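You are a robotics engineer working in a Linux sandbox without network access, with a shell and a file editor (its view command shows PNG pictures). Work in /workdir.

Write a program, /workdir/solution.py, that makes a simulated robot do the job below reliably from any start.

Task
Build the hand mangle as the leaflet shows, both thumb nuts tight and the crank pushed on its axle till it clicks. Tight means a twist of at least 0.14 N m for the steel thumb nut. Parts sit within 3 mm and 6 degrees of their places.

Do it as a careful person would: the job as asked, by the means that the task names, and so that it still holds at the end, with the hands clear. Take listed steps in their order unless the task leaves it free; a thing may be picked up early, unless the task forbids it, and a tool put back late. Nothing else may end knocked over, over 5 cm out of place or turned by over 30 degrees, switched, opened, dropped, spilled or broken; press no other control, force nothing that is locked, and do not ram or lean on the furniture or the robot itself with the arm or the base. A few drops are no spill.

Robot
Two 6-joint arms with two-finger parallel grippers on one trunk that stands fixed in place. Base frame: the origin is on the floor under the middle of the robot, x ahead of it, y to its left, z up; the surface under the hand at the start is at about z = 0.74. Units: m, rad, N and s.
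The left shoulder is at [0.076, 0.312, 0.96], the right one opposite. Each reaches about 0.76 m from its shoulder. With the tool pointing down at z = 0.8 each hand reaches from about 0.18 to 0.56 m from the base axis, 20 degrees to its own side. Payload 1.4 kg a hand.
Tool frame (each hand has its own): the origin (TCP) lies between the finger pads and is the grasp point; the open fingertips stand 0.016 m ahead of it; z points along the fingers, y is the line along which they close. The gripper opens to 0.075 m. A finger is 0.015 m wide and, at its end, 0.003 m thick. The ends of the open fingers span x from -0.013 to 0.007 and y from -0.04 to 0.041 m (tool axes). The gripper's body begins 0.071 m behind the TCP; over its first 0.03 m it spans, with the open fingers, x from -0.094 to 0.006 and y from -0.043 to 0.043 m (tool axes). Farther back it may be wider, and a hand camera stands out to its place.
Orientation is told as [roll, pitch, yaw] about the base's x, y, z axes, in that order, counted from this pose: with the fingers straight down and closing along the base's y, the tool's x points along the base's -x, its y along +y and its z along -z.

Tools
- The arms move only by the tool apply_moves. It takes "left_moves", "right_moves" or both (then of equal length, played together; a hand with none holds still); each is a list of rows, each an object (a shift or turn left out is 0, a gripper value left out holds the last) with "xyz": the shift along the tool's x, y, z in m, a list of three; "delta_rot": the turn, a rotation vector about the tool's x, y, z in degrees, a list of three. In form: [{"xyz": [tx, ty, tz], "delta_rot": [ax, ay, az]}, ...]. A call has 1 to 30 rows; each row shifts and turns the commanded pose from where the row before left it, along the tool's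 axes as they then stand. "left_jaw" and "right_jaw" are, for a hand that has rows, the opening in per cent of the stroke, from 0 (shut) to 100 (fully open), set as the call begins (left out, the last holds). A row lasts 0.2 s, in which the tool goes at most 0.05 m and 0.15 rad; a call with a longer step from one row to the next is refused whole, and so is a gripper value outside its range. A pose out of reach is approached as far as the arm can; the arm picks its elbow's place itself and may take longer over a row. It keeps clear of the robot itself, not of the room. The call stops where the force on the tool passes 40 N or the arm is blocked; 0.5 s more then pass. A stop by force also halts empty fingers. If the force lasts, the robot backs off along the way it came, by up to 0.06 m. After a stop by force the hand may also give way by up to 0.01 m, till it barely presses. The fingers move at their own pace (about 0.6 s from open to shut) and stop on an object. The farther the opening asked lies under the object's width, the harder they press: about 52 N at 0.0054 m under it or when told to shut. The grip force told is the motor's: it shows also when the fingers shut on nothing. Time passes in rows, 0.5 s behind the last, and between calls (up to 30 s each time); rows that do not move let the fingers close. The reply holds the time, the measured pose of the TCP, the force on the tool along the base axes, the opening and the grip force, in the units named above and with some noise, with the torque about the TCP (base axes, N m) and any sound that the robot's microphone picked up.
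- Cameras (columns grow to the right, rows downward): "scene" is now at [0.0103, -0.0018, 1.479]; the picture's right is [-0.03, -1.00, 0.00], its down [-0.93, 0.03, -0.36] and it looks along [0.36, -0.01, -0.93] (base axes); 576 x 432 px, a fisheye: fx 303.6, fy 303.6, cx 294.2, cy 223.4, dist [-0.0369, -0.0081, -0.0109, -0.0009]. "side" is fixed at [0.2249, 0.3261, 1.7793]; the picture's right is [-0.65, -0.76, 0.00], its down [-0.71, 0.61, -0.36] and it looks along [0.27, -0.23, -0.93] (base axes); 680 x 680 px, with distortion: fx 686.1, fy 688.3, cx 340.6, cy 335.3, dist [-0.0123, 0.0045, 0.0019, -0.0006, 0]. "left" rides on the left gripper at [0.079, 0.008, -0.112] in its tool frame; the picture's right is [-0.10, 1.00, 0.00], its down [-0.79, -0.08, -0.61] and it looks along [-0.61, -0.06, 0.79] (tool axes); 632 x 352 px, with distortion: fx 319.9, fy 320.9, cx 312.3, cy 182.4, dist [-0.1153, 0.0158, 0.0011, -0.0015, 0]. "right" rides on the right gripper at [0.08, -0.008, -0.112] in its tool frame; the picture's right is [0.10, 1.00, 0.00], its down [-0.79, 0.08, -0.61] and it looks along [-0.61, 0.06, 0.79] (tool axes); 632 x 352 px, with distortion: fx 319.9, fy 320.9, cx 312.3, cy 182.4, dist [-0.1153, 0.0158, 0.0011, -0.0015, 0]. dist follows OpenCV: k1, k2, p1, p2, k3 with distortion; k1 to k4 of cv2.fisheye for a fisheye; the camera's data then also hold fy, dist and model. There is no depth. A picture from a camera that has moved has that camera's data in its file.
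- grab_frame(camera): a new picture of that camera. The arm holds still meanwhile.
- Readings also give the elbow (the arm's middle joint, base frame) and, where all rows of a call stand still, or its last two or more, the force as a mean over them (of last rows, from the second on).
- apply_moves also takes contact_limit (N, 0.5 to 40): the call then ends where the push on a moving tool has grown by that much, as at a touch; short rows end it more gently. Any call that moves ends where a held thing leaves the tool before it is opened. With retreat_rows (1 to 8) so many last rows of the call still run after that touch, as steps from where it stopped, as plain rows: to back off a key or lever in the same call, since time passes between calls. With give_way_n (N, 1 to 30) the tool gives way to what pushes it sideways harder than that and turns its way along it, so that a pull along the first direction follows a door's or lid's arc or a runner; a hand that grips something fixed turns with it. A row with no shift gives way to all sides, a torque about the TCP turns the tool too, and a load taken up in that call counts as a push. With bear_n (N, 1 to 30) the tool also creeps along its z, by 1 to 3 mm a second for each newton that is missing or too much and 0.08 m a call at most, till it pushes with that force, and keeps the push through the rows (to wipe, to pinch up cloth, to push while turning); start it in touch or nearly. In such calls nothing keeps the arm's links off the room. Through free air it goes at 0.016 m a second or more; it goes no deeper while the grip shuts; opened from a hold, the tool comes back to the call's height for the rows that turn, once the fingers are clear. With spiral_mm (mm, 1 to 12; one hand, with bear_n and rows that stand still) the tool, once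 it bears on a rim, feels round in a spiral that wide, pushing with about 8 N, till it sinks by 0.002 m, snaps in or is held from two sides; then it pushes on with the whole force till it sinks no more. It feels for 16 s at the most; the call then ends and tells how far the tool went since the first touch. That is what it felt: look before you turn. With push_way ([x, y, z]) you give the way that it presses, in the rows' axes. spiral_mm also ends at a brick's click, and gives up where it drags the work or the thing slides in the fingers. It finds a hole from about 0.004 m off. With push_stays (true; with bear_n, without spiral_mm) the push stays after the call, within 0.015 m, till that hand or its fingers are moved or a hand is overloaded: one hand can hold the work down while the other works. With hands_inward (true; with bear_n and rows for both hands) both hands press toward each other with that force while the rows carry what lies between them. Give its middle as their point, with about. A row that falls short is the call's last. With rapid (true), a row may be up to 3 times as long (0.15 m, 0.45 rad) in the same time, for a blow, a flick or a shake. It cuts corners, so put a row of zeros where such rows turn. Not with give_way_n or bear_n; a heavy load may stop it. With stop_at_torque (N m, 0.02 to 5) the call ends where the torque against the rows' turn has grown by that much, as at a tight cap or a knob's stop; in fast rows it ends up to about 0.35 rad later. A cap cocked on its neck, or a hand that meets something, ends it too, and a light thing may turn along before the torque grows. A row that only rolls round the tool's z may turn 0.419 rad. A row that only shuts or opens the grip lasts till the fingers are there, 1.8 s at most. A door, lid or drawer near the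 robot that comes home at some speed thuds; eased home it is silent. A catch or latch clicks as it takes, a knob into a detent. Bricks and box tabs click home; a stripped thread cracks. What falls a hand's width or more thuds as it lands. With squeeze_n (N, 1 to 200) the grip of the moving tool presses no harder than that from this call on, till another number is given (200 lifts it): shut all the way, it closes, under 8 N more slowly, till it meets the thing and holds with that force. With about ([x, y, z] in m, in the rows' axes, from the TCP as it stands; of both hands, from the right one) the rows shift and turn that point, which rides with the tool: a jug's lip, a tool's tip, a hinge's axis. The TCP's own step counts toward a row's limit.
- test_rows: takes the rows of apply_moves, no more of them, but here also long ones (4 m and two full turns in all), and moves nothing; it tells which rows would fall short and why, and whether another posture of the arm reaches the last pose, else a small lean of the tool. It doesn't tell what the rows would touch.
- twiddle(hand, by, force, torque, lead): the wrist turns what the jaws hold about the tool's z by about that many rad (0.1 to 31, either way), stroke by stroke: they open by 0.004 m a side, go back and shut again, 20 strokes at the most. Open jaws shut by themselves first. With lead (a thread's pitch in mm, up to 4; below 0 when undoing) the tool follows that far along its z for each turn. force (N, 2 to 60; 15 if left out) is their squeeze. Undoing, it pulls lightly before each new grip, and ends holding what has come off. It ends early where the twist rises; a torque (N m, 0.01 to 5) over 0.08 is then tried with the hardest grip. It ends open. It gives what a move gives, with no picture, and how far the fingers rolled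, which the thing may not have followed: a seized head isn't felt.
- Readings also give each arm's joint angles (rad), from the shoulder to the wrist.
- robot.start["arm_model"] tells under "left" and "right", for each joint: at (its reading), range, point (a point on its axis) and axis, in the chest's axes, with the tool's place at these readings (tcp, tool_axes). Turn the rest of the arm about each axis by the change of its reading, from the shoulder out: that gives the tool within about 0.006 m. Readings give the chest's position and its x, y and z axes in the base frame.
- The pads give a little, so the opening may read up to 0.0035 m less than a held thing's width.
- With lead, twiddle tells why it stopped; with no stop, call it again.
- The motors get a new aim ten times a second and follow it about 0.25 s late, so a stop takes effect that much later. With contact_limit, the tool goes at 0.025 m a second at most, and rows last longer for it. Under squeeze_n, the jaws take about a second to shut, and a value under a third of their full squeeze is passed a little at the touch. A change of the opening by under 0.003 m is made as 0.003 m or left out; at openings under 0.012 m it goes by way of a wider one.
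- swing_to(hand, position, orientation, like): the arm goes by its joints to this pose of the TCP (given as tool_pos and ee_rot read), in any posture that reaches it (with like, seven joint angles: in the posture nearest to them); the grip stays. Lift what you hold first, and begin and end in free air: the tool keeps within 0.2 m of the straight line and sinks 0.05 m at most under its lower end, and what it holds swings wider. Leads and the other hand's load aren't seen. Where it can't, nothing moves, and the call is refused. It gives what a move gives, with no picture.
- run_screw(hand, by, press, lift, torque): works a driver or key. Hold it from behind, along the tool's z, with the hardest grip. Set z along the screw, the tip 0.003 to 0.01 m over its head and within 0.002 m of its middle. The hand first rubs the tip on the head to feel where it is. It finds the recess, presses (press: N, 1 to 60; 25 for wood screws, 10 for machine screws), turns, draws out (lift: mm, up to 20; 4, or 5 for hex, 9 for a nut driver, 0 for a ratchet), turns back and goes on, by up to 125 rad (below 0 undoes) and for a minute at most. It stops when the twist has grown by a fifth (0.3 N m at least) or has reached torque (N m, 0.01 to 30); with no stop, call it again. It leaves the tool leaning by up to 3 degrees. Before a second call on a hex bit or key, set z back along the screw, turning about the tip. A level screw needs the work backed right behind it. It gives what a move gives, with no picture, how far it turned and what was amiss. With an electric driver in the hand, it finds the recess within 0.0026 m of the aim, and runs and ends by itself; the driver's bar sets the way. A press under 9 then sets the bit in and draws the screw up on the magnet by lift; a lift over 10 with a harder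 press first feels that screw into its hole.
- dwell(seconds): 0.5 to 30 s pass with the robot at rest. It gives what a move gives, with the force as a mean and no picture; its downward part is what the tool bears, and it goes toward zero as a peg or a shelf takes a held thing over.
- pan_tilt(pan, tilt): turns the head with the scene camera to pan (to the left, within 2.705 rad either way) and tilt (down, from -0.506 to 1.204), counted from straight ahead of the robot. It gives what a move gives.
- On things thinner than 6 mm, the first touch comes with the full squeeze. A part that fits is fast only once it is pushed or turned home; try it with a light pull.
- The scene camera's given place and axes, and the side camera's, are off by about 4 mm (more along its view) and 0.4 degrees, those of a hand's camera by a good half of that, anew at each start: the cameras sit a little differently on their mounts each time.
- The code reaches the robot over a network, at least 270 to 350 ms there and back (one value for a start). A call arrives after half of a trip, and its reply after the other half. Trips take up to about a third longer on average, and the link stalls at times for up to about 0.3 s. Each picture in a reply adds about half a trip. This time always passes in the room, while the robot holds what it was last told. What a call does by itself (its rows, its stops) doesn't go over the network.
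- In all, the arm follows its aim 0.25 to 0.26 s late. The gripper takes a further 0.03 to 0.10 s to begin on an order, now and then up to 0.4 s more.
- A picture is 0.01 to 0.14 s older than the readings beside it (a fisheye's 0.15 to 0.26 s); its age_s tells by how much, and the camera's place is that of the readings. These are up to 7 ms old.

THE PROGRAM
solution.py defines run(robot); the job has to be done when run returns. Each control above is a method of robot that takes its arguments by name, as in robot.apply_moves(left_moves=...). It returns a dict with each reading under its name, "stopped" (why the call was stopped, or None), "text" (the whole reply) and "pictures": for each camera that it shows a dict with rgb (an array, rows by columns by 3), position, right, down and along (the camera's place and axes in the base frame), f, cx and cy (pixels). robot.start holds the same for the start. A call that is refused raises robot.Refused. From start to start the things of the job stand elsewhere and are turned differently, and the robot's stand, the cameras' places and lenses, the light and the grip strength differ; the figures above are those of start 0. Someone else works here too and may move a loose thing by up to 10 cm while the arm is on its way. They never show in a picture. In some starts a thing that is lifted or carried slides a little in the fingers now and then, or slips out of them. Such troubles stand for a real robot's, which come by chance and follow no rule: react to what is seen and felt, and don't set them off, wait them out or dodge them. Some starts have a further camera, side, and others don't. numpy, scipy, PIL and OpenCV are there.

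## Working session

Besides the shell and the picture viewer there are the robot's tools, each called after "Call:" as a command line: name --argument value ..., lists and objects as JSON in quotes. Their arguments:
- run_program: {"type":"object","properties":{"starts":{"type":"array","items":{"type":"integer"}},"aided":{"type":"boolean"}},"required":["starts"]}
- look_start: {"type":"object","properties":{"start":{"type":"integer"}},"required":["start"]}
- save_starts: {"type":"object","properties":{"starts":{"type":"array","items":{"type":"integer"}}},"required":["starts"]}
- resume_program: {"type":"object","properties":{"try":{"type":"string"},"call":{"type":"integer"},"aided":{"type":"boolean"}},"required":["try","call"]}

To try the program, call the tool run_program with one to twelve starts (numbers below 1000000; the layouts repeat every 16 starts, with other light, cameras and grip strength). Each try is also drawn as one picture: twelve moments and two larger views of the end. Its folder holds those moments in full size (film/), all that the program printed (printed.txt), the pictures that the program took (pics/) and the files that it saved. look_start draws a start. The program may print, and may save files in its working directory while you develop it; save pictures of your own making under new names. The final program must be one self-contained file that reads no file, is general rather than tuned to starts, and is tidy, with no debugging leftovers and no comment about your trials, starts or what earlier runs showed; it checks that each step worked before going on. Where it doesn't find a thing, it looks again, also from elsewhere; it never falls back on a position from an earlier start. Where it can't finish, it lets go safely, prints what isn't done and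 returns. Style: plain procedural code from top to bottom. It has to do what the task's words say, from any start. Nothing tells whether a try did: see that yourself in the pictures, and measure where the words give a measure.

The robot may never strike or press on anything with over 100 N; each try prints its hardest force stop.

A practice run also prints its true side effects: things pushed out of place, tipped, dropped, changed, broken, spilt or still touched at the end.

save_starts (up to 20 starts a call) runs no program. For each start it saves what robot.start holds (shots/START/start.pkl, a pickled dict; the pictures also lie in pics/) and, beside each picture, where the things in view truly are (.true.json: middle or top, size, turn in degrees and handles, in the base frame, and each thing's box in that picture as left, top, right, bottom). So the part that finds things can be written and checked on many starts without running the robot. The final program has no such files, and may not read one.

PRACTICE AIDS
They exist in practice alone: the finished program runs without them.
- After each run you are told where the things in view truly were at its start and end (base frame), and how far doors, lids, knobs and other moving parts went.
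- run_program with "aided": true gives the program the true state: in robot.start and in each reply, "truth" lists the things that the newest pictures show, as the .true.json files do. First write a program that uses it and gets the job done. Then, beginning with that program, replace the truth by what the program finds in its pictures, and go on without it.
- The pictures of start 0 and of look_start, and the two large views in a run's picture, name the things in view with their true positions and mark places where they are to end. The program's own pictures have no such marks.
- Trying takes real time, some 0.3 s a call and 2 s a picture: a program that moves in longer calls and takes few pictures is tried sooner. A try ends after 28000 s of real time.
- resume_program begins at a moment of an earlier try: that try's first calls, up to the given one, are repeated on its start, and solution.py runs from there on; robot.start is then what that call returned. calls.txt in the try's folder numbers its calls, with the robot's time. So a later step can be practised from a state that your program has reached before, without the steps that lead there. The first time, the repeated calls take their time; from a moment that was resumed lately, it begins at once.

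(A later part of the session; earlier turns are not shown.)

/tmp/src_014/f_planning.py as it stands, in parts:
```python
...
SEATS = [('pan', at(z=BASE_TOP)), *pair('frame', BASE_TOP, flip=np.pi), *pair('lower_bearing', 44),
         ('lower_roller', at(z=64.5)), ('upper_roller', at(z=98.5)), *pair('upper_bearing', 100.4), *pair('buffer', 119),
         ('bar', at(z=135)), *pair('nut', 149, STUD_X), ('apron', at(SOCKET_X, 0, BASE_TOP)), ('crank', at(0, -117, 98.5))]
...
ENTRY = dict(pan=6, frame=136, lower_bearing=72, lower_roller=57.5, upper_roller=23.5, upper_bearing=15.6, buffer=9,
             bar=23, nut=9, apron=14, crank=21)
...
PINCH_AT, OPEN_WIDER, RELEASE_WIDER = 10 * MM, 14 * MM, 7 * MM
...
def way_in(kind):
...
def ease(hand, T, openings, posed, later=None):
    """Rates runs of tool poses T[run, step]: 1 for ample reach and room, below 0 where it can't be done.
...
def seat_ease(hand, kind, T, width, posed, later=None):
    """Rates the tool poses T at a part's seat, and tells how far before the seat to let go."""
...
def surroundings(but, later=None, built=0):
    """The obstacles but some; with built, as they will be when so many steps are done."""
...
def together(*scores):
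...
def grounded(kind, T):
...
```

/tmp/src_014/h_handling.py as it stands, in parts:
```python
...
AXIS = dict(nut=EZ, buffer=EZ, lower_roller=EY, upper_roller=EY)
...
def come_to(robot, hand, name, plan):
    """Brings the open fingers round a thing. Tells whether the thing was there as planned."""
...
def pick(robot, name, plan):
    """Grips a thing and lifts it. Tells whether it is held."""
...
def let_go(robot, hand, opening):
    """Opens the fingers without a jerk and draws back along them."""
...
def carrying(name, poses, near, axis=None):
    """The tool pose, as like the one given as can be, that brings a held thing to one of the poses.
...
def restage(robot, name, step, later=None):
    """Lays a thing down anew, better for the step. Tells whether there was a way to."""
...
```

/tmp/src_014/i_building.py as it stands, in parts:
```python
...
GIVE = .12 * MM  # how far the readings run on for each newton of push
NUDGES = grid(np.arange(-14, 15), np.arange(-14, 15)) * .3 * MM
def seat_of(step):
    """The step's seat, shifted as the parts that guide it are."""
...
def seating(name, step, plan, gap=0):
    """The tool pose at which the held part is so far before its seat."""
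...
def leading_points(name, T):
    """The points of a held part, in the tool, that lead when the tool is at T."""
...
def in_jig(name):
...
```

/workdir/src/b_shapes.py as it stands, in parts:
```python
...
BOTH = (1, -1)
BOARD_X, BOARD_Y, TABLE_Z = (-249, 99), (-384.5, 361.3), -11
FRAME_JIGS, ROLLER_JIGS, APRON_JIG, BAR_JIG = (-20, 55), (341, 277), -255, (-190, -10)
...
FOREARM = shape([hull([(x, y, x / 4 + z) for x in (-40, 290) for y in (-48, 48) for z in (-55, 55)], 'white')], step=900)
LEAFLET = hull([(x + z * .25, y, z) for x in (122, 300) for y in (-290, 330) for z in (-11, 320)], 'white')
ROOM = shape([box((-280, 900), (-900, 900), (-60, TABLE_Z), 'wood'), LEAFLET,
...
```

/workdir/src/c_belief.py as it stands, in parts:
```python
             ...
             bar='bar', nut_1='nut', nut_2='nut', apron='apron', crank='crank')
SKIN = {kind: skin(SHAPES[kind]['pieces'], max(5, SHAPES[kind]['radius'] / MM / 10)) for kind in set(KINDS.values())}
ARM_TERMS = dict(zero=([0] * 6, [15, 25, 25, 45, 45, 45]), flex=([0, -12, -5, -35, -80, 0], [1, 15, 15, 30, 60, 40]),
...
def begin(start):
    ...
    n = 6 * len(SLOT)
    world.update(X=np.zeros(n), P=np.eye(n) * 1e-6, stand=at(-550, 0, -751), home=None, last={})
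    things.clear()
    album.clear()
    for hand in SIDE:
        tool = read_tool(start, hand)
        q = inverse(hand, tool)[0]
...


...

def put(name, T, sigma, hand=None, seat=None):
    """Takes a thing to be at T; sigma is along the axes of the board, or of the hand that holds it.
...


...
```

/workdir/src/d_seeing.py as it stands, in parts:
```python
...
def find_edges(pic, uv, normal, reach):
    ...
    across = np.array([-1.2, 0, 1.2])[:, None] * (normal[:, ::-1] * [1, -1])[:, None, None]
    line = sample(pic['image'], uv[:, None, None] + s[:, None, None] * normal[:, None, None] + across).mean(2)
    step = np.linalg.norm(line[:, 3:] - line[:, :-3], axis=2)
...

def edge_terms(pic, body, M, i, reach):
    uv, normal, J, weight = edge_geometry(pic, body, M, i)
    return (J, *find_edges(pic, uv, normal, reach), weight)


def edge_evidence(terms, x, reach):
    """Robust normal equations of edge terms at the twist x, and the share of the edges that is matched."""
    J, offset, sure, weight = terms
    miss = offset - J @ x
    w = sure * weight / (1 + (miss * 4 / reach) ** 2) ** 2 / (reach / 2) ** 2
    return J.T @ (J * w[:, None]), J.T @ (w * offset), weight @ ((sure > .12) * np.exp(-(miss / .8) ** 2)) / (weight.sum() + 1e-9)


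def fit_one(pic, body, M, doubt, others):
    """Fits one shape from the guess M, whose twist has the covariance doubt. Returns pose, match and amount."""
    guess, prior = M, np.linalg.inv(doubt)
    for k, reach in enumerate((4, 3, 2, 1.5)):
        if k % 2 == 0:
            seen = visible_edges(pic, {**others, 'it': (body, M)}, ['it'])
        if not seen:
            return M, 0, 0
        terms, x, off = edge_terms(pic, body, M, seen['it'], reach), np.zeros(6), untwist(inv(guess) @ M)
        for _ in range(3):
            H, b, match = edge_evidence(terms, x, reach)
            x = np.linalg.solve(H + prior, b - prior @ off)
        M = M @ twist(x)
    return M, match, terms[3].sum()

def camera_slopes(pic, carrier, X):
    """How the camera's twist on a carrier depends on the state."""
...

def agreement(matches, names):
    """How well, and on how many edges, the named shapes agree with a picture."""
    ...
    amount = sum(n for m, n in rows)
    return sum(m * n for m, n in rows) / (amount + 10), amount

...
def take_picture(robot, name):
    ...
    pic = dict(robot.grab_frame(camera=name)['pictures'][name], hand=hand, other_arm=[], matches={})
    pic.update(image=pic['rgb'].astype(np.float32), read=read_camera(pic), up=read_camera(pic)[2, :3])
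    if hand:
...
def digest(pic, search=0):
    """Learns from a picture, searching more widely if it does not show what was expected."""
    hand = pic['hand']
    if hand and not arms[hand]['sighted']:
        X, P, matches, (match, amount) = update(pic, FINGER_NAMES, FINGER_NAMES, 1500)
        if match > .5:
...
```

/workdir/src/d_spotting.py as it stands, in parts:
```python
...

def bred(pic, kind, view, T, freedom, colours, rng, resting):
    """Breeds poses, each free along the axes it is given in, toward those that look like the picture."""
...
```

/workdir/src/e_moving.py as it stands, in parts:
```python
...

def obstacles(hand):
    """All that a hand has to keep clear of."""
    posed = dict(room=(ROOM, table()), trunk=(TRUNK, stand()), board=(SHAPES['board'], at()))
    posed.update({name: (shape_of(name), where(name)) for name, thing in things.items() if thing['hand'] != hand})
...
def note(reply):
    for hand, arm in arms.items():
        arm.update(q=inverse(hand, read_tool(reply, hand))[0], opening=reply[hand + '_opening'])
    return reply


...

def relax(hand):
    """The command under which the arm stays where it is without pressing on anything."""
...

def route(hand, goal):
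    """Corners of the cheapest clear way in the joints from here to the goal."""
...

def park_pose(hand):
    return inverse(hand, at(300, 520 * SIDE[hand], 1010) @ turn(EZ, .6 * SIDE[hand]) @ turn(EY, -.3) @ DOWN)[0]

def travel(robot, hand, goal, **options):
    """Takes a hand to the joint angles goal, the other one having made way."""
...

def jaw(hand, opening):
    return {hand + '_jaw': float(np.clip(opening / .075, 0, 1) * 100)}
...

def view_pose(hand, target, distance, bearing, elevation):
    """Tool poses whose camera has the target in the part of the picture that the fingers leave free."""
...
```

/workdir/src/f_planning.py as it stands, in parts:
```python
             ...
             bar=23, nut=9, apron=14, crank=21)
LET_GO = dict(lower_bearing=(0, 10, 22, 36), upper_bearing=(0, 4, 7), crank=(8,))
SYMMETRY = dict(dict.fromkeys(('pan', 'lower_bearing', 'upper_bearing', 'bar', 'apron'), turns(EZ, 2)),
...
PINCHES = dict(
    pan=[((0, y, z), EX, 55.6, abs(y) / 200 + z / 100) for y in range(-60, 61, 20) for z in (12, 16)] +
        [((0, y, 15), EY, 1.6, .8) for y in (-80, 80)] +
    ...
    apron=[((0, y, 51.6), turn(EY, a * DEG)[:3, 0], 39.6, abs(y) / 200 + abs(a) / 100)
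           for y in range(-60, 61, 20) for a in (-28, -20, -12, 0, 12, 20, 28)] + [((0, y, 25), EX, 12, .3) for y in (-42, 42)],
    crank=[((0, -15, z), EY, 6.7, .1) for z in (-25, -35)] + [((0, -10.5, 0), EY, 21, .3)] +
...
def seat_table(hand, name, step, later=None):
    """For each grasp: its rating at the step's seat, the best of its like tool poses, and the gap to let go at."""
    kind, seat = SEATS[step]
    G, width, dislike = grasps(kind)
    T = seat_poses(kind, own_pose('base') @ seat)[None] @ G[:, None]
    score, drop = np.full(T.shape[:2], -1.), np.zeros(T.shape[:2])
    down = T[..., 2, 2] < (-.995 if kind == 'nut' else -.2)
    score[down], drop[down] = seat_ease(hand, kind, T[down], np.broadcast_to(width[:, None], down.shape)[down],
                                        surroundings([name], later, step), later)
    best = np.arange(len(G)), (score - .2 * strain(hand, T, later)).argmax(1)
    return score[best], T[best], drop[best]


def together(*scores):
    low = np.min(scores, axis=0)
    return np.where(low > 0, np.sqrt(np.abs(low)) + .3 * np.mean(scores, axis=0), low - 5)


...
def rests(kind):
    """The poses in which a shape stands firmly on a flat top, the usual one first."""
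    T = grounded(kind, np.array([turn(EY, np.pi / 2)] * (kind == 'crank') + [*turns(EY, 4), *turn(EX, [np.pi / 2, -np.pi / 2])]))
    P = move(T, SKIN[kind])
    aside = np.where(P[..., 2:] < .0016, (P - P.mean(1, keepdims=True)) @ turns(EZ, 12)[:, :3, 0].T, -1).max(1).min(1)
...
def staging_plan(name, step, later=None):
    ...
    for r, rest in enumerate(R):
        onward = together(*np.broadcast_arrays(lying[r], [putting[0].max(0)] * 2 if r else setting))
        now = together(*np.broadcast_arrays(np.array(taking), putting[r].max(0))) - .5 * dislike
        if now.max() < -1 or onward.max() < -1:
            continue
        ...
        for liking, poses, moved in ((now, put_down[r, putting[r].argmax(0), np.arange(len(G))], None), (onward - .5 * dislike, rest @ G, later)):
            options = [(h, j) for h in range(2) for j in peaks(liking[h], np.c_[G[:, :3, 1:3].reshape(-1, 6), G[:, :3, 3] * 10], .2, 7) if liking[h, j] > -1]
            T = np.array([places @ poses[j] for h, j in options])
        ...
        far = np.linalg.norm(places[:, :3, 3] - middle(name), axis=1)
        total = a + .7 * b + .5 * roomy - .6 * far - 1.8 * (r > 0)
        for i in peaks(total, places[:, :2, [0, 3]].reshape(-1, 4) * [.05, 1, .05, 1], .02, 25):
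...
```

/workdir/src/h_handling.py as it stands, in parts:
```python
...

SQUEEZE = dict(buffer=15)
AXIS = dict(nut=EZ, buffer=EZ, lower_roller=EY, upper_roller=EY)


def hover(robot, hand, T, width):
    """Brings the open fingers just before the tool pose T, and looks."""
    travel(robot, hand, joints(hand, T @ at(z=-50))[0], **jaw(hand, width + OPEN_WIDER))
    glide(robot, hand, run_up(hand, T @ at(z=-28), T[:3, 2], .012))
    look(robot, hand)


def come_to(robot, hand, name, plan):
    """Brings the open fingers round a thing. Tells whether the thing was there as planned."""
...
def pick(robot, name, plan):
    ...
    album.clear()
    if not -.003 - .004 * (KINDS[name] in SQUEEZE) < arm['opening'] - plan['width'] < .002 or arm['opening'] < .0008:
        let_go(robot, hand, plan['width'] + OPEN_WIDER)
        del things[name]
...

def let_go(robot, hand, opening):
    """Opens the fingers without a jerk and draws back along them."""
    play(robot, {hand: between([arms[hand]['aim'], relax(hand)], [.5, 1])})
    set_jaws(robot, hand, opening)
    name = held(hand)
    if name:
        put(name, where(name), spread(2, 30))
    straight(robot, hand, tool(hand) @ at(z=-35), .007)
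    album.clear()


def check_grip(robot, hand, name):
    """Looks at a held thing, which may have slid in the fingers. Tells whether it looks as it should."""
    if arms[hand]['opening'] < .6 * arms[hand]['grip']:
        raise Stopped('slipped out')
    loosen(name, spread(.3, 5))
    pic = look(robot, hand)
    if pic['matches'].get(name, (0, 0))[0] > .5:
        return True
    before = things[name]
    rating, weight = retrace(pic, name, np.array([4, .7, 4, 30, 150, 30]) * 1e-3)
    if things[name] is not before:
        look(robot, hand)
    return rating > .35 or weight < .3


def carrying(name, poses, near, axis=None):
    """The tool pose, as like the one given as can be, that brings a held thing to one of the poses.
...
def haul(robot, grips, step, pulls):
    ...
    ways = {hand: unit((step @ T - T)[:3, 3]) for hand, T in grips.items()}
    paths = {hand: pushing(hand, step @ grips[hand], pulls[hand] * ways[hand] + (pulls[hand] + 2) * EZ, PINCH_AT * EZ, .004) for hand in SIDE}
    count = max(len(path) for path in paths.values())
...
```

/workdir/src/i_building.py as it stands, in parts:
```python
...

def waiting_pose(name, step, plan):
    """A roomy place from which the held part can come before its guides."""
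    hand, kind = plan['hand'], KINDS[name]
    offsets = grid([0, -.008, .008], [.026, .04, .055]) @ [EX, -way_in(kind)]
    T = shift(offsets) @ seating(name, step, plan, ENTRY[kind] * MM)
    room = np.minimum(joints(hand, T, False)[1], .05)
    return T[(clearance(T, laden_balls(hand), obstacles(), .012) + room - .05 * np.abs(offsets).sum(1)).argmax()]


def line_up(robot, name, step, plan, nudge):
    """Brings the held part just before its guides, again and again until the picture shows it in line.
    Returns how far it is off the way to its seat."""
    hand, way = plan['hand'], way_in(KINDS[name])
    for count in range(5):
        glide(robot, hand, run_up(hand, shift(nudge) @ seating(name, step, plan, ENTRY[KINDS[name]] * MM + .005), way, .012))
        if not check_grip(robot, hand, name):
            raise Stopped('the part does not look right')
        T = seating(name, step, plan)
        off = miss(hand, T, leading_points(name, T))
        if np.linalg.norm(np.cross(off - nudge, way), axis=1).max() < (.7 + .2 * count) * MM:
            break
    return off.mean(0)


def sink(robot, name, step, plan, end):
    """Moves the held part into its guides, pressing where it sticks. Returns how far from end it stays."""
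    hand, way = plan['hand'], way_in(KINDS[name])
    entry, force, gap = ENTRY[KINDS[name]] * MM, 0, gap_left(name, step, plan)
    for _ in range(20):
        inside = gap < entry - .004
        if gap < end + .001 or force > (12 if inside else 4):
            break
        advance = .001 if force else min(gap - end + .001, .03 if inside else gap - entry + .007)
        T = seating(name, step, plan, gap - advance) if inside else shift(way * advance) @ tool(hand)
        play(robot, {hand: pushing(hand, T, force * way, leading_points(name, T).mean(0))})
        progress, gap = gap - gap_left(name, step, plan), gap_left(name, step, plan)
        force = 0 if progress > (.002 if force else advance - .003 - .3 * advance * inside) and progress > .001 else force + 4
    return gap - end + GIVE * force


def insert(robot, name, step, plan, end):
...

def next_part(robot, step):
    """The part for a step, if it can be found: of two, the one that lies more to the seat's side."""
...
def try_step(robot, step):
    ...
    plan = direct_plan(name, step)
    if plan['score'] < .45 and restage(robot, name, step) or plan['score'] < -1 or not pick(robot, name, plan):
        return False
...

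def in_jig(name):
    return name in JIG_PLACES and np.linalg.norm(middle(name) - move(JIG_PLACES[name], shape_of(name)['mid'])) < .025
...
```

```bash
cd /workdir/dev; cat > /tmp/e.py <<'E'
from sub import *
# ---- shapes
sub('src/b_shapes.py',"LEAFLET = hull(","""HAND_ZONE = shape([box((-130, 135), (-88, 88), (-290, -65), 'white'),
                   hull([*grid((-130, 45), (-88, 88), [-65]), *grid((-40, 40), (-70, 70), [45])], 'white')], step=900)
LEAFLET = hull(""")
# ---- seeing
cut('src/d_seeing.py',"def edge_terms(","def camera_slopes(",'''def edge_terms(pic, body, M, i, reach):
    uv, normal, J, weight = edge_geometry(pic, body, M, i)
    # edges that run a rarer way say more about whether the shape is there
    common = (normal @ (normal.T * weight) @ normal / (weight.sum() + 1e-9)).T if False else (normal @ ((normal.T * weight) @ normal) * normal).sum(1) / (weight.sum() + 1e-9)
    return (J, *find_edges(pic, uv, normal, reach), weight, weight / (common + .15))


def edge_evidence(terms, x, reach):
    """Robust normal equations of edge terms at the twist x, and the share of the edges that is matched."""
    J, offset, sure, weight, share = terms
    miss = offset - J @ x
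    w = sure * weight / (1 + (miss * 4 / reach) ** 2) ** 2 / (reach / 2) ** 2
    return J.T @ (J * w[:, None]), J.T @ (w * offset), share @ ((sure > .12) * np.exp(-(miss / .8) ** 2)) / (share.sum() + 1e-9)


def insight(pic, name):
    """How much a picture can tell about a thing's twist."""
    posed = bodies(pic)
    seen = visible_edges(pic, posed, [name])
    if not seen:
        return np.zeros((6, 6))
    uv, normal, J, weight = edge_geometry(pic, *posed[name], seen[name])
    return J.T @ (J * weight[:, None])


''')
sub('src/d_seeing.py',"(normal @ (normal.T * weight) @ normal / (weight.sum() + 1e-9)).T if False else ","")
sub('src/d_seeing.py',"line = sample(pic['image'], uv","line = sample(np.float32(pic['rgb']), uv")
sub('src/d_seeing.py',"pic.update(image=pic['rgb'].astype(np.float32), read=","pic.update(read=")
sub('src/d_seeing.py','''    hand = pic['hand']
    if hand and not arms[hand]['sighted']:''','''    hand = pic['hand']
    pic.pop('view', None)
    if hand and not arms[hand]['sighted']:''')
# ---- spotting
cut('src/d_spotting.py',"def bred(",None,'''def scene_of(pic, name, lying=True):
    """A picture made ready for the search for one thing."""
    return dict(pic=pic, kind=KINDS[name], view=camera_on(pic, carrier_of(pic, name), world['X']),
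                colours=unclaimed(pic, template(KINDS[name])['colour'], name, lying),
                others={key: item for key, item in bodies(pic).items() if key not in (name, *lost())})


def bred(scene, T, freedom, rng, resting):
    """Breeds poses, each free along the axes it is given in, toward those that look like the picture."""
    pic, kind, view = scene['pic'], scene['kind'], scene['view']
    body, points = SHAPES[kind], template(kind)['skin']
    points = points[ConvexHull(points).vertices][:60] if resting else None
    for width in (11, 9, 7, 5, 5, 3):
        T = settled(kind, T, view[:3, 3], points) if resting else T
        edges, within, around = np.hstack([likeness(pic, kind, batch, scene['colours'], width)
                                           for batch in np.array_split(inv(view) @ T, len(T) // 500 + 1)])
        score = edges + .4 * within - .3 * around + .4 * usualness(kind, T, freedom[:, 3] == 0)
        mids, size = move(T, body['mid']), body['radius']
        best = peaks(score, np.c_[mids / size, T[:, :3, 2], np.abs(T[:, :3, 0]), freedom[:, 3]], width / 40, 24)
        if width > 3:
            best = np.repeat(best, 50)
            step = width / 3 * np.linalg.norm(mids[best] - view[:3, 3], axis=1)[:, None] / pic['f']
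            x = rng.normal(size=(len(best), 6)) * step * np.r_[1, 1, 1, np.ones(3) * 1.5 / size] * freedom[best]
            x[::50] = 0
            T, freedom = shift(mids[best]) @ twist(x) @ shift(-mids[best]) @ T[best], freedom[best]
    return T[best[:8]], freedom[best[:8]]


def fit_one(scenes, T, sigma):
    """Fits one thing to pictures from the guess T. Returns pose, match and amount."""
    body, guess = SHAPES[scenes[0]['kind']], T
    prior = np.linalg.inv(own_doubt(scenes[0]['kind'], T, sigma))
    for k, reach in enumerate((4, 3, 2, 1.5)):
        poses = [inv(scene['view']) @ T for scene in scenes]
        if k % 2 == 0:
            seen = [visible_edges(scene['pic'], {**scene['others'], 'it': (body, M)}, ['it']) for scene, M in zip(scenes, poses)]
        if not any(seen):
            return T, 0, 0
        terms = [edge_terms(scene['pic'], body, M, edges['it'], reach) for scene, M, edges in zip(scenes, poses, seen) if edges]
        terms, x, off = [np.concatenate(column) for column in zip(*terms)], np.zeros(6), untwist(inv(guess) @ T)
        for _ in range(3):
            H, b, match = edge_evidence(terms, x, reach)
            x = np.linalg.solve(H + prior, b - prior @ off)
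        T = T @ twist(x)
    return T, match, terms[3].sum()


def judged(scenes, T, sigma):
    """Fits a thing from the guess T. Returns the pose, a rating (about 1 if it is there) and that rating's weight."""
    T, match, amount = fit_one(scenes, T, sigma)
    tints, shown = [], []
    for scene in scenes:
        pic, colours = scene['pic'], scene['colours']
        C, along, weights = (part[0] for part in posed_template(pic, scene['kind'], (inv(scene['view']) @ T)[None]))
        uv, clear = project(pic, C), in_picture(pic, C) & ~hidden(C * .97, scene['others'].values())
        tints.append(.4 * support(colours, 0, uv[56:72], weights[56:] * clear[56:72] + 1e-3) -
                     .3 * support(colours, 1, uv[72:], clear[72:] + 1e-3))
        shown.append(clear[:56].mean() + 1e-3)
    return T, match + np.average(tints, weights=shown), max(shown) ** 2 * min(np.sqrt(amount / 60), 1.5)


def spot(scene):
    """The likeliest resting places of a thing in a picture: (rating, pose, spread, bonus for a likely pose)."""
    kind, rng = scene['kind'], np.random.default_rng(0)
    T, flat = scattered(scene['pic'], kind, scene['colours'], 14000, rng)
    if T is None:
        return []
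    found = []
    for T, freedom in zip(*bred(scene, T, np.where(flat[:, None], [1, 1, 0, 0, 0, 1], 1.), rng, True)):
        flat = freedom[3] == 0
        sigma = spread(2, 2 / SHAPES[kind]['radius']) * (ON_FLAT if flat else 1)
        T, rating, weight = judged([scene], T, sigma)
        T = settled(kind, T[None], scene['view'][:3, 3], template(kind)['skin'])[0]
        bonus = usualness(kind, T, flat) - np.clip(30 * (wobble(kind, T) - .0015), 0, .15)
        found.append(((rating + bonus - .7) * weight, T, sigma, bonus))
    return found


def discover(name, pictures):
    """Takes a thing to lie where the pictures speak for it most, if anywhere. Returns the weight of their word."""
    kind, options = KINDS[name], []
    things.pop(name, None)
    scenes = [scene_of(pic, name) for pic in pictures]
    for pic, scene in zip(pictures, scenes):
        if name not in pic:
            pic[name] = spot(scene)
            shrink(pic)
        options += [option for option in pic[name] if option[0] > -.05]
    others = [(ROOM, table())] + [(shape_of(other), own_pose(other)) for other, thing in things.items() if not thing['hand']]
    options = [option for option in options if clearance(option[1], balls(SKIN[kind], 0), others, .001) > -.004 and
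               move(inv(table()) @ option[1], SHAPES[kind]['mid'])[0] > TABLE_X * MM]
    if not options:
        return 0
    places = np.array([np.r_[move(T, SHAPES[kind]['mid']) * 50, T[:3, 2], np.abs(T[:3, 0])] for rating, T, sigma, bonus in options])
    votes = []
    for i in peaks(np.array([option[0] for option in options]), places, .12, 10):
        rating, T, sigma, bonus = options[i]
        fits = [judged([scene], T, sigma / 2) for scene in scenes]
        misses = sum(missed == kind and np.linalg.norm(place - move(T, SHAPES[kind]['mid'])) < .02 for missed, place in world['misses'])
        votes.append((sum((rating + bonus - .7) * weight for fit, rating, weight in fits) - .3 * misses, T, sigma))
    vote, T, sigma = max(votes, key=lambda option: option[0])
    if vote > .05:
        put(name, T, sigma)
    return vote


def retrace(pictures, name, sigma, least_weight=.15, least_rating=.55):
    """Searches round a thing's believed pose for a better one, if enough of it is in view.
    Returns its rating and that rating's weight."""
    thing, T, rng = things[name], own_pose(name), np.random.default_rng(0)
    scenes = [scene_of(pic, name, False) for pic in pictures]
    rating, weight = judged(scenes, T, spread(.3, 3))[1:]
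    if weight < least_weight:
        return rating, weight
    trials = about(move(T, shape_of(name)['mid']), twist(rng.normal(size=(5000, 6)) * sigma)) @ T
    freedom = np.tile(sigma / np.repeat([sigma[:3].max(), sigma[3:].max()], 3), (len(trials), 1))
    fits = [judged(scenes, guess, sigma / 3) for scene in scenes for guess in bred(scene, trials, freedom, rng, False)[0][:4]]
    fit = max(fits, key=lambda fit: fit[1] - (fit[2] < .6 * weight))
    if fit[1] > max(rating + .08, least_rating) and fit[2] > .6 * weight:
        T, rating, weight = fit
        put(name, T, sigma / 5, thing['hand'], thing['seat'])
    return rating, weight


def confirm(pictures, name, sigma):
    """How well pictures show a thing, and on how many edges; if not well, after a search round its pose."""
    before = things[name]
    if any(match < .6 and amount > 5 for match, amount in (pic['matches'].get(name, (0, 0)) for pic in pictures)):
        retrace(pictures, name, sigma)
    if things[name] is not before:
        for pic in pictures:
            digest(pic)
    return agreement({k: pic['matches'].get(name, (0, 0)) for k, pic in enumerate(pictures)}, range(len(pictures)), 0)


def loose():
    return [name for name, thing in things.items() if not thing['hand'] and thing['seat'] is None and name != 'base']


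def shrink(pic):
    """Drops a picture's maps that are quickly made again."""
    for key in [key for key in pic if key[0] == 'wide']:
        del pic[key]


def look(robot, hand):
    """Takes a picture with a hand and learns from it. A loose thing that is not where it was is sought, or forgotten."""
    pic = digest(take_picture(robot, hand))
    if pic['sound']:
        album[:] = album[-13:] + [pic]
        for name in loose():
            match, amount = pic['matches'].get(name, (1, 0))
            if match < .45 and amount > 12:
                rating, weight = retrace([pic], name, spread(4, 4 / shape_of(name)['radius']) * ON_FLAT, .35, .72)
                if rating < .65 and weight > .5:
                    album[:], T = [pic], own_pose(name)
                    if discover(name, album) < .2:
                        put(name, T, spread(2, 2 / shape_of(name)['radius']) * ON_FLAT)
                        if rating < .45:
                            del things[name]
    shrink(pic)
    return pic


''')
sub('src/d_seeing.py',"def agreement(matches, names):","def agreement(matches, names, caution=10):")
sub('src/d_seeing.py',"/ (amount + 10), amount","/ (amount + caution + 1e-9), amount")
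sub('src/c_belief.py',"home=None, last={})","home=None, last={}, misses=[])")
sub('src/b_shapes.py',"BOARD_X, BOARD_Y, TABLE_Z = (-249, 99), (-384.5, 361.3), -11","BOARD_X, BOARD_Y, TABLE_X, TABLE_Z = (-249, 99), (-384.5, 361.3), -285, -11")
# ---- moving
cut('src/e_moving.py',"def obstacles(hand):","    posed = dict(room",'''def arm_zone(hand, q=None):
    """The room that the other arm has to leave to this one."""
    return [(HAND_ZONE, tool(hand, q)), arm_bodies(hand, q)[2]]


def obstacles(hand):
    """All that a hand has to keep clear of, but the other arm."""
''')
cut('src/e_moving.py',"def route(hand, goal):","def park_pose(",'''def sampled(hand, corners, step):
    """Joint angles along straight lines in the joints, the tool going about step from one to the next."""
    dense = between(corners, np.linspace(0, len(corners) - 1, 20 * len(corners) - 19))
    s = np.r_[0, np.cumsum(lengths(strides(hand, dense), step, step * 8) + 1e-9)]
    return between(dense, np.interp(np.linspace(0, s[-1], int(s[-1]) + 3), s, np.arange(len(dense))))


def way_costs(hand, ways, step):
    """What each way costs, by its length and by how near it comes to anything."""
    runs, B = [sampled(hand, way, step) for way in ways], laden_balls(hand)
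    T = tool(hand, np.vstack(runs))
    gaps = clearance(T, np.vstack([B[:len(BODY_BALLS)], B[len(BODY_BALLS)::2]]), obstacles(hand) + arm_zone(OTHER[hand]))
    return np.array([step * (1 + 2 * (np.maximum(.028 - gap, 0) / .01) ** 2).sum() + max(min(gap[0], gap[-1], .012) - gap.min(), 0) / .004
                     for gap in np.split(gaps, np.cumsum([len(run) for run in runs])[:-1])])


def route(hand, goal):
    """Corners of the cheapest clear way in the joints from here to the goal."""
    q, lifts = arms[hand]['q'], np.array([0, .08, .17, .28, .42, .6])
    ways = np.array([[q, raised(q, a), raised(goal, b), goal] for a, b in grid(lifts, lifts) if abs(a - b) < .45])
    ways = ways[np.argsort(way_costs(hand, ways, .04))[:6]]
    return ways[way_costs(hand, ways, .008).argmin()]


''')
cut('src/e_moving.py',"def travel(robot","def jaw(",'''def park(robot, hand):
    if np.abs(arms[hand]['q'] - park_pose(hand)).max() > .2:
        regain_aim(robot, hand)
        glide(robot, hand, paced(hand, route(hand, park_pose(hand))))


def travel(robot, hand, goal):
    """Takes a hand to the joint angles goal. The other one makes way, unless it is at work."""
    if not arms[OTHER[hand]]['busy'] and not held(OTHER[hand]):
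        park(robot, OTHER[hand])
    regain_aim(robot, hand)
    glide(robot, hand, paced(hand, route(hand, goal)))


''')
cut('src/e_moving.py',"def view_pose(",None,'''def viewpoints(hand, target, distance, posed):
    """Places from which a hand's camera has a point in the part of its picture that the fingers leave free.
    Returns their tool poses and joint angles, how well each can be taken, and bearing, elevation, distance and pan."""
    toward = target - move(stand(), [.06, .3 * SIDE[hand], .96])
    looks = grid(np.arange(-80, 81, 20) * DEG, np.array([15, 28, 41, 55, 70]) * DEG, [.85, 1, 1.25], np.array([0, -22, 22]) * DEG)
    aside, elevation, far, pan = looks.T
    sight = turn(EZ, np.arctan2(toward[1], toward[0]) + aside) @ turn(EY, elevation) @ pose(np.array([[0, 0, 1], [1, 0, 0], [0, 1, 0]]))
    T = shift(target) @ sight @ shift(np.outer(-far * distance, EZ)) @ turn(EY, pan) @ turn(EX, -15 * DEG) @ inv(arms[hand]['eye'])
    q, room = joints(hand, T, False)
    near = np.argsort(-room)[:max((room > .05).sum(), 10)]
    gap = clearance(T[near], np.vstack([hand_balls(arms[hand]['opening']), finger_balls(0)]), posed)
    worth = 30 * np.minimum(room[near] - .15, 0) + 300 * (gap - .03) - 50 * ((room[near] < .05) | (gap < .012))
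    return T[near], q[near], worth - .1 * np.abs(q[near] - arms[hand]['q']).sum(1), looks[near]


def look_from(robot, hand, q):
    """Takes an empty hand to the joint angles q and shuts the fingers, which then hide least, once they have been sighted."""
    travel(robot, hand, q)
    opening = 0 if arms[hand]['sighted'] else .075
    if abs(arms[hand]['opening'] - opening) > .01:
        set_jaws(robot, hand, opening, 4)


def view(robot, target, distance=.25, hands=tuple(SIDE), askew=0):
    """Looks at a point from a good place; askew (rad) asks for a view more from one side."""
    best = []
    for hand in hands:
        T, q, worth, looks = viewpoints(hand, target, distance, obstacles(hand))
        aside, elevation, far, pan = looks.T
        rays = target + unit((T @ arms[hand]['eye'])[:, :3, 3] - target)[:, None] * np.arange(.05, .2, .01)[:, None]
        score = (worth + 80 * clearance(shift(rays), balls(np.zeros(3), 0), obstacles(hand), .012).min(1) -
                 (aside - askew) ** 2 - 3 * (elevation - 55 * DEG) ** 2 - 8 * (far - 1) ** 2 - 4 * pan ** 2 -
                 2 * np.linalg.norm(target - move(stand(), [.06, .3 * SIDE[hand], .75])))
        best.append((score.max(), hand, q[score.argmax()]))
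    score, hand, q = max(best, key=lambda option: option[0])
    look_from(robot, hand, q)
    return look(robot, hand)


def imagined(hand, T):
    """Stands in for the picture that a hand would take with its tool at T."""
    view = T @ arms[hand]['eye']
    return dict(arms[hand]['lens'], hand=hand, view=view, up=view[2, :3], other_arm=arm_bodies(OTHER[hand]),
                opening=arms[hand]['opening'] if held(hand) else 0)


def telling_points(name):
    """The points of a thing whose places matter: of a round one, those on its axis."""
    V, axis = shape_of(name)['V'], AXIS.get(KINDS[name])
    return V if axis is None else np.outer(V @ axis, axis)


def vantage(hand, name, target, known, posed):
    """Where a hand's camera adds most to what is known of a thing's twist: that view's score, and the joint angles."""
    T, q, worth, looks = viewpoints(hand, target, .22 + shape_of(name)['radius'] / 3, posed)
    V = telling_points(name)
    A = np.concatenate([np.broadcast_to(np.eye(3), (len(V), 3, 3)), np.cross(np.eye(3)[:, None], V).transpose(1, 2, 0)], 2)
    lever, prior = np.einsum('nij,nik->jk', A, A) / len(V), np.diag(spread(4, 100) ** -2.)
    chosen = peaks(worth - 3 * looks[:, 2], looks * [1, 1, 0, 1], .3, 40)
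    doubts = [np.trace(np.linalg.solve(prior + (known + insight(imagined(hand, T[i]), name)) / 4, lever)) for i in chosen]
    score = .3 * worth[chosen] - np.log(doubts)
    return score.max(), q[chosen[score.argmax()]]


''')
sub('src/h_handling.py',"AXIS = dict(nut=EZ, buffer=EZ, lower_roller=EY, upper_roller=EY)\n","")
sub('src/c_belief.py',"SKIN = {kind","AXIS = dict(nut=EZ, buffer=EZ, lower_roller=EY, upper_roller=EY)\nSKIN = {kind")
E
PYTHONPATH=. python3 /tmp/e.py
```

```text
(no output)
```

```bash
cd /workdir; git -C /workdir status >/dev/null 2>&1 || echo nogit; mv src/i_building.py src/j_building.py; rm src/j_finishing.py; cd dev; cat > /tmp/e.py <<'E'
from sub import *
sub('src/c_belief.py','''def put(name, T, sigma, hand=None, seat=None):''','''def unsettle(name, sigma):
    """Allows for a thing having moved, along the axes of the board or of the hand that holds it."""
    world['P'][np.ix_(SLOT[name], SLOT[name])] += own_doubt(KINDS[name], own_pose(name), sigma)


def put(name, T, sigma, hand=None, seat=None):''')
sub('src/c_belief.py',"last={}, misses=[])","last={}, misses=[], clicks=0)")
sub('src/e_moving.py',"""opening=reply[hand + '_opening'])
    return reply""","""opening=reply[hand + '_opening'])
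    world['clicks'] += 'click' in str(reply.get('heard'))
    return reply""")
sub('src/d_spotting.py',"def loose():",'''def choose(pictures, name, alternatives):
    """Takes a thing to be turned by that one of the alternatives which the pictures show best."""
    scenes, thing = [scene_of(pic, name, False) for pic in pictures], things[name]
    fits = [judged(scenes, T, spread(1.5, 40)) for T in own_pose(name) @ alternatives]
    put(name, max(fits, key=lambda fit: (fit[1] - .4) * fit[2])[0], spread(1, 20), thing['hand'], thing['seat'])


def loose():''')
# ---- planning
sub('src/f_planning.py',"LET_GO = dict(lower_bearing","LET_GO = dict(pan=(0, 3), lower_bearing")
cut('src/f_planning.py',"    pan=[((0, y, z)","    frame=[","    pan=[((0, y, z), EX, 55.6, abs(y) / 200 + z / 100) for y in range(-60, 61, 20) for z in (12, 16)],\n")
sub('src/f_planning.py',"+ [((0, y, 25), EX, 12, .3) for y in (-42, 42)],","""+ [((0, y, 25), EX, 12, .3) for y in (-42, 42)] +
          [((x, y, 51.6), EZ, 8.2, .6) for x in (-15, 15) for y in range(-66, 67, 33)],""")
sub('src/f_planning.py',"< (-.995 if kind == 'nut' else -.2)","< dict(nut=-.995, apron=.1).get(kind, -.2)")
sub('src/f_planning.py',"""    T = grounded(kind, np.array([turn(EY, np.pi / 2)] * (kind == 'crank') + [*turns(EY, 4), *turn(EX, [np.pi / 2, -np.pi / 2])]))
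""","""    tipped = dict(crank=[90], apron=[0, 73.9, -73.9]).get(kind, [])
    T = grounded(kind, np.array([*turn(EY, np.array(tipped + [0, 90, 180, 270]) * DEG), *turn(EX, [np.pi / 2, -np.pi / 2])]))
""")
sub('src/f_planning.py',"""        onward = together(*np.broadcast_arrays(lying[r], [putting[0].max(0)] * 2 if r else setting))
""","""        onward = together(*np.broadcast_arrays(lying[r], setting))
        if r:
            onward = np.maximum(onward - 1, together(lying[r], putting[0].max(0)) - 2.6)
""")
sub('src/f_planning.py',"if now.max() < -1 or onward.max() < -1:","if now.max() < -4 or onward.max() < -4:")
sub('src/f_planning.py',".2, 7) if liking[h, j] > -1]",".2, 7) if liking[h, j] > -4]")
sub('src/f_planning.py'," - .6 * far - 1.8 * (r > 0)"," - .6 * far")
# ---- handling
cut('src/h_handling.py',"SQUEEZE = ","def come_to(",'''SQUEEZE = dict(buffer=15)
SLIDE = np.array([4, 1.5, 4, 100, 150, 60]) * 1e-3


def hover(robot, hand, T, width):
    """Brings the open fingers just before the tool pose T, and looks."""
    travel(robot, hand, joints(hand, T @ at(z=-50))[0])
    glide(robot, hand, run_up(hand, T @ at(z=-28), T[:3, 2], .012), **jaw(hand, width + OPEN_WIDER))
    look(robot, hand)


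''')
sub('src/h_handling.py',""" < .002 or arm['opening'] < .0008:
        let_go""",""" < .002:
        if arm['opening'] < .002:
            world['misses'].append((KINDS[name], middle(name)))
        let_go""")
cut('src/h_handling.py',"def let_go(","def carrying(",'''def let_go(robot, hand, opening):
    """Opens the fingers without a jerk and draws back along them until they are clear."""
    play(robot, {hand: between([arms[hand]['aim'], relax(hand)], [.5, 1])})
    set_jaws(robot, hand, opening)
    name = held(hand)
    if name:
        put(name, where(name), spread(2, 30))
    T = tool(hand) @ shift(np.outer(np.arange(.035, .1, .01), -EZ))
    room = np.minimum(clearance(T, hand_balls(opening), obstacles(hand), .012), joints(hand, T)[1])
    straight(robot, hand, T[room.argmax()], .007)
    album.clear()


def check_grip(robot, name, eyes):
    """Looks at a held thing, which may have slid in the fingers. Tells whether it looks as it should."""
    arm = arms[things[name]['hand']]
    if arm['opening'] < .6 * arm['grip']:
        raise Stopped('slipped out')
    unsettle(name, np.array([1.2, .1, 1.2, 3, 20, 3]) * 1e-3)
    match, amount = confirm([look(robot, hand) for hand in eyes], name, SLIDE)
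    return match > .25 or amount < 15


''')
sub('src/h_handling.py',"    check_grip(robot, hand, name)\n    T = carrying","    check_grip(robot, name, [hand])\n    T = carrying")
open('/workdir/src/i_pressing.py','w').write('''# ---------------------------------------------------------------- pressing with the fingertips

TIP = 16 * MM * EZ


def poke_pose(hand, point, way, force):
    """The best tool pose for the shut fingertips to press on a point."""
    a, b, roll = grid(np.arange(-40, 41, 10), np.arange(-40, 41, 10), np.arange(0, 360, 30)).T * DEG
    T = shift(point) @ bend(EZ, way + 1e-6 * EX) @ spin(np.c_[a, b, 0 * a]) @ turn(EZ, roll) @ shift(-TIP)
    score = ease(hand, np.stack([shift(-way * back) @ T for back in (.008, .04)], 1), np.zeros((len(T), 2)), obstacles(hand))
    q = joints(hand, T, False)[0]
    lead = force * way @ stand()[:3, :3] @ jacobian(hand, q, TIP)[:, :3] / STIFFNESS
    score = together(score) - 3 * np.abs(lead).max(1) - .3 * np.hypot(a, b) - .1 * q[:, 5] ** 2 - .3 * (q[:, 4] - np.pi / 2) ** 2
    return T[score.argmax()]


def poke(robot, hand, point, way, force):
    """Brings the shut fingertips just before a point, to press on it. Returns the tool's pose at the touch."""
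    T = poke_pose(hand, point, way, force)
    travel(robot, hand, joints(hand, shift(-way * .04) @ T)[0])
    for _ in range(3):
        glide(robot, hand, run_up(hand, shift(-way * .009) @ T, way, .012), **jaw(hand, 0))
        look(robot, hand)
        if np.linalg.norm(np.cross(miss(hand, T, TIP), way)) < .002:
            break
    arms[hand]['busy'] = True
    return T


def back_off(robot, ways):
    """Eases the hands' push and draws them back against their ways."""
    play(robot, {hand: between([arms[hand]['aim'], relax(hand)], [.2, .4, .6, .8, 1]) for hand in ways})
    for hand, way in ways.items():
        straight(robot, hand, shift(-way * .035) @ tool(hand), .007)
        arms[hand]['busy'] = False


def make_room(robot, side):
    """Pushes the upper roller by its axle away from a side, to leave room there for the flange of a bearing."""
    name, hand, way = 'upper_roller', 'left' if side > 0 else 'right', -side * EY
    end = max(telling_points(name), key=lambda point: point[1] * side)
    point = move(own_pose(name), end)
    wanted = (move(own_pose('base') @ things[name]['seat'], end) - point) @ way + .0025
    T = poke(robot, hand, point, way, 6)
    for force in (0, 2, 4, 6):
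        play(robot, {hand: pushing(hand, shift(way * wanted) @ T, force * way, TIP)})
        pushed = miss(hand, T, TIP) @ way
        if pushed > wanted - .001:
            break
    back_off(robot, {hand: way})
    put(name, shift(way * max(pushed, 0)) @ own_pose(name), np.array([.5, 2, .5, 5, 5, 5]) * 1e-3, seat=things[name]['seat'])
    jolt(1)


def press_crank(robot):
    """Presses the crank along its axle while the left hand backs the mangle up. Tells whether it clicked."""
    ways, clicks = dict(left=-EY, right=EY), world['clicks']
    points = dict(left=move(own_pose('base'), np.array([-18, STUD_Y + 7.8, 82]) * MM), right=move(own_pose('crank'), -21 * MM * EY))
    touches = {hand: poke(robot, hand, points[hand], ways[hand], 25) for hand in SIDE}
    for force in (0, *range(2, 36, 3)):
        forces, paths = dict(left=max(force - 10, 0), right=force), {}
        for hand, way in ways.items():
            reached = miss(hand, touches[hand], TIP) @ way
            paths[hand] = pushing(hand, shift(way * max(reached + .003, 0)) @ touches[hand], forces[hand] * way, TIP)
        play_together(robot, paths)
        if world['clicks'] > clicks:
            break
    back_off(robot, ways)
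    jolt(1.5)
    unsettle('crank', np.array([1, 5, 1, 20, 100, 20]) * 1e-3)
    return world['clicks'] > clicks


''')
sub('src/e_moving.py',"def relax(hand):",'''def play_together(robot, paths):
    count = max(len(path) for path in paths.values())
    return play(robot, {hand: between(path, np.linspace(0, len(path) - 1, count)) for hand, path in paths.items()})


def relax(hand):''')
cut('src/h_handling.py',"    paths = {hand: pushing(hand, step @ grips","    for hand in SIDE:\n        pulls[hand] = np.clip",'''    play_together(robot, {hand: pushing(hand, step @ grips[hand], pulls[hand] * ways[hand] + (pulls[hand] + 2) * EZ, PINCH_AT * EZ, .004)
                          for hand in SIDE})
''')
# ---- building
cut('src/j_building.py',"def waiting_pose(","def next_part(",'''def waiting_pose(name, step, plan):
    """A roomy place from which the held part can come before its guides."""
    hand, kind = plan['hand'], KINDS[name]
    offsets = grid([0, -.008, .008], [.026, .04, .055, .07]) @ [EX, -way_in(kind)]
    T = shift(offsets) @ seating(name, step, plan, ENTRY[kind] * MM)
    room = np.minimum(joints(hand, T, False)[1], .05)
    return T[(clearance(T, laden_balls(hand), obstacles(hand), .022) + room - .05 * np.abs(offsets).sum(1)).argmax()]


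def watch(robot, name, step, plan):
    """Has the free hand look on from where it stays out of the way. Returns the hands that see the part."""
    hand, other = plan['hand'], OTHER[plan['hand']]
    entry, seated = seating(name, step, plan, ENTRY[KINDS[name]] * MM), seating(name, step, plan, plan['drop'])
    stations = joints(hand, np.array([tool(hand), entry, seated, seated @ at(z=-60)]))[0]
    target = move((entry + seated) / 2 @ own_pose(name), shape_of(name)['mid'])
    score, q = vantage(other, name, target, insight(imagined(hand, tool(hand)), name),
                       obstacles(other) + [body for q in stations for body in arm_zone(hand, q)])
    if score < 5:
        return [hand]
    look_from(robot, other, q)
    return [hand, other]


def line_up(robot, name, step, plan, nudge):
    """Brings the held part just before its guides, again and again until the pictures show it in line.
    Returns how far it is off the way to its seat."""
    hand, way = plan['hand'], way_in(KINDS[name])

    def in_line(tolerance):
        T = seating(name, step, plan)
        return np.linalg.norm(np.cross(miss(hand, T, leading_points(name, T)) - nudge, way), axis=1).max() < tolerance * MM

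    for count in range(4):
        for again in range(3):
            glide(robot, hand, run_up(hand, shift(nudge) @ seating(name, step, plan, (ENTRY[KINDS[name]] + 6) * MM), way, .012))
            if in_line(.6 + .2 * (count + again)):
                break
        if not check_grip(robot, name, plan['eyes']):
            raise Stopped('the part does not look right')
        if in_line(.8 + .25 * count):
            break
    T = seating(name, step, plan)
    return miss(hand, T, leading_points(name, T)).mean(0)


def sink(robot, name, step, plan, end):
    """Moves the held part into its guides, pressing where it sticks. Returns how far from end it stays."""
    hand, way = plan['hand'], way_in(KINDS[name])
    entry, force, gap = ENTRY[KINDS[name]] * MM, 0, gap_left(name, step, plan)
    least = gap
    for _ in range(20):
        inside = gap < entry - .004
        if gap < end + .001 or force > (12 if inside else 4):
            break
        advance = .001 if force else min(gap - end + .001, .03 if inside else gap - entry + .007)
        T = seating(name, step, plan, gap - advance) if inside else shift(way * advance) @ tool(hand)
        play(robot, {hand: pushing(hand, T, force * way, leading_points(name, T).mean(0))})
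        gap = gap_left(name, step, plan)
        progress, least = least - gap, min(least, gap)
        force = 0 if progress > (.002 if force else advance - .003 - .3 * advance * inside) and progress > .001 else force + 4
    return gap - end + GIVE * force


def insert(robot, name, step, plan):
    """Brings a held part into its guides, as far as the fingers can follow. Where it does not go in,
    the next try is at the likeliest place left."""
    hand, kind = plan['hand'], KINDS[name]
    way, entry = way_in(kind), ENTRY[kind] * MM
    across = np.array([EX, np.cross(EX, way)])
    fits = np.exp(-(np.linalg.norm(NUDGES[:, None] - NUDGES, axis=2) / .0012) ** 4)
    chance = np.exp(-.5 * (NUDGES ** 2).sum(1) / .0013 ** 2)
    travel(robot, hand, joints(hand, waiting_pose(name, step, plan))[0])
    plan['eyes'] = watch(robot, name, step, plan)
    check_grip(robot, name, plan['eyes'])
    for _ in range(8):
        score, drop = seat_ease(hand, kind, seating(name, step, plan)[None], np.array([plan['width']]), surroundings([name]))
        if score[0] < -.7:
            raise Stopped('the part has slid too far')
        end = plan['drop'] = drop[0]
        off = across @ line_up(robot, name, step, plan, NUDGES[(fits @ chance).argmax()] @ across)
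        left = sink(robot, name, step, plan, end)
        for _ in range(2):
            if .0025 < left < entry - end - .005:
                straight(robot, hand, seating(name, step, plan, min(end + left + .008, entry - .003)), .004)
                jolt(.6)
                check_grip(robot, name, plan['eyes'])
                left = sink(robot, name, step, plan, end)
        if left < np.clip(entry - end - .005, .0025, .008 if kind == 'crank' else .005):
            return True
        chance *= 1 - .8 * fits[np.linalg.norm(NUDGES - off, axis=1).argmin()]
        jolt(.6)
        straight(robot, hand, shift(way * (gap_left(name, step, plan) - entry - .012)) @ tool(hand), .008)
    return False


def displacement(name):
    """How far a built-in part is from its seat, at most. Nuts and crank may still be on their way along stud and axle."""
    V, kind = telling_points(name) * (KINDS[name] != 'crank'), KINDS[name]
    off = move(own_pose(name), V) - move(own_pose('base') @ things[name]['seat'], V)
    return np.linalg.norm(off * (1 - .85 * np.abs(way_in(kind)) * (kind in ('nut', 'crank'))), axis=1).max()


def sits(robot, name, eyes, sigma):
    """Looks whether a part is in its seat, from further places while a doubt is left."""
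    pictures = [look(robot, hand) for hand in eyes]
    while True:
        if KINDS[name] == 'crank':
            choose(pictures, name, turns(EY, 36))
            pictures = [digest(pic) for pic in pictures]
        match, amount = confirm(pictures, name, sigma)
        if match > .4 and amount > 15 and displacement(name) < .0025:
            return True
        if len(pictures) > 3:
            return match > .3 and displacement(name) < .0032
        known = sum(insight(pic, name) for pic in pictures)
        options = {hand: vantage(hand, name, middle(name), known, obstacles(hand)) for hand in SIDE}
        hand = max(options, key=lambda hand: options[hand][0])
        look_from(robot, hand, options[hand][1])
        pictures.append(look(robot, hand))


def release(robot, name, step, plan):
    """Lets a part go in its guides and looks whether it sits."""
    hand, kind = plan['hand'], KINDS[name]
    stays = gap_left(name, step, plan) * (kind in ('nut', 'crank'))
    T = seating(name, step, plan) @ own_pose(name)
    let_go(robot, hand, plan['width'] + RELEASE_WIDER)
    put(name, shift(-way_in(kind) * stays) @ T, spread(1, 15), seat=SEATS[step][1] @ inv(seat_of(step)) @ T)
    jolt(.6)
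    if not sits(robot, name, plan['eyes'], np.array([2, 2, 3 + plan['drop'] / MM / 2, 60, 60, 60]) * 1e-3):
        things[name]['seat'] = None
    return things[name]['seat'] is not None


''')
cut('src/j_building.py',"    if plan['score'] < .45 and","def in_jig(",'''    kind, seat = SEATS[step]
    if plan['score'] < .45 and restage(robot, name, step) or plan['score'] < -1:
        return False
    if kind == 'upper_bearing':
        make_room(robot, np.sign(seat[1, 3]))
    if name not in things or not pick(robot, name, plan):
        return False
    if not insert(robot, name, step, plan):
        raise Stopped('does not go in')
    if kind == 'nut':
        start_thread(robot, name, step, plan)
    return release(robot, name, step, plan)


''')
sub('src/f_planning.py',"crank=(8,))","nut=(8,), crank=(8,))")
E
PYTHONPATH=. python3 /tmp/e.py; cd ..; ./mk
```

```text
nogit
2352 solution.py
```

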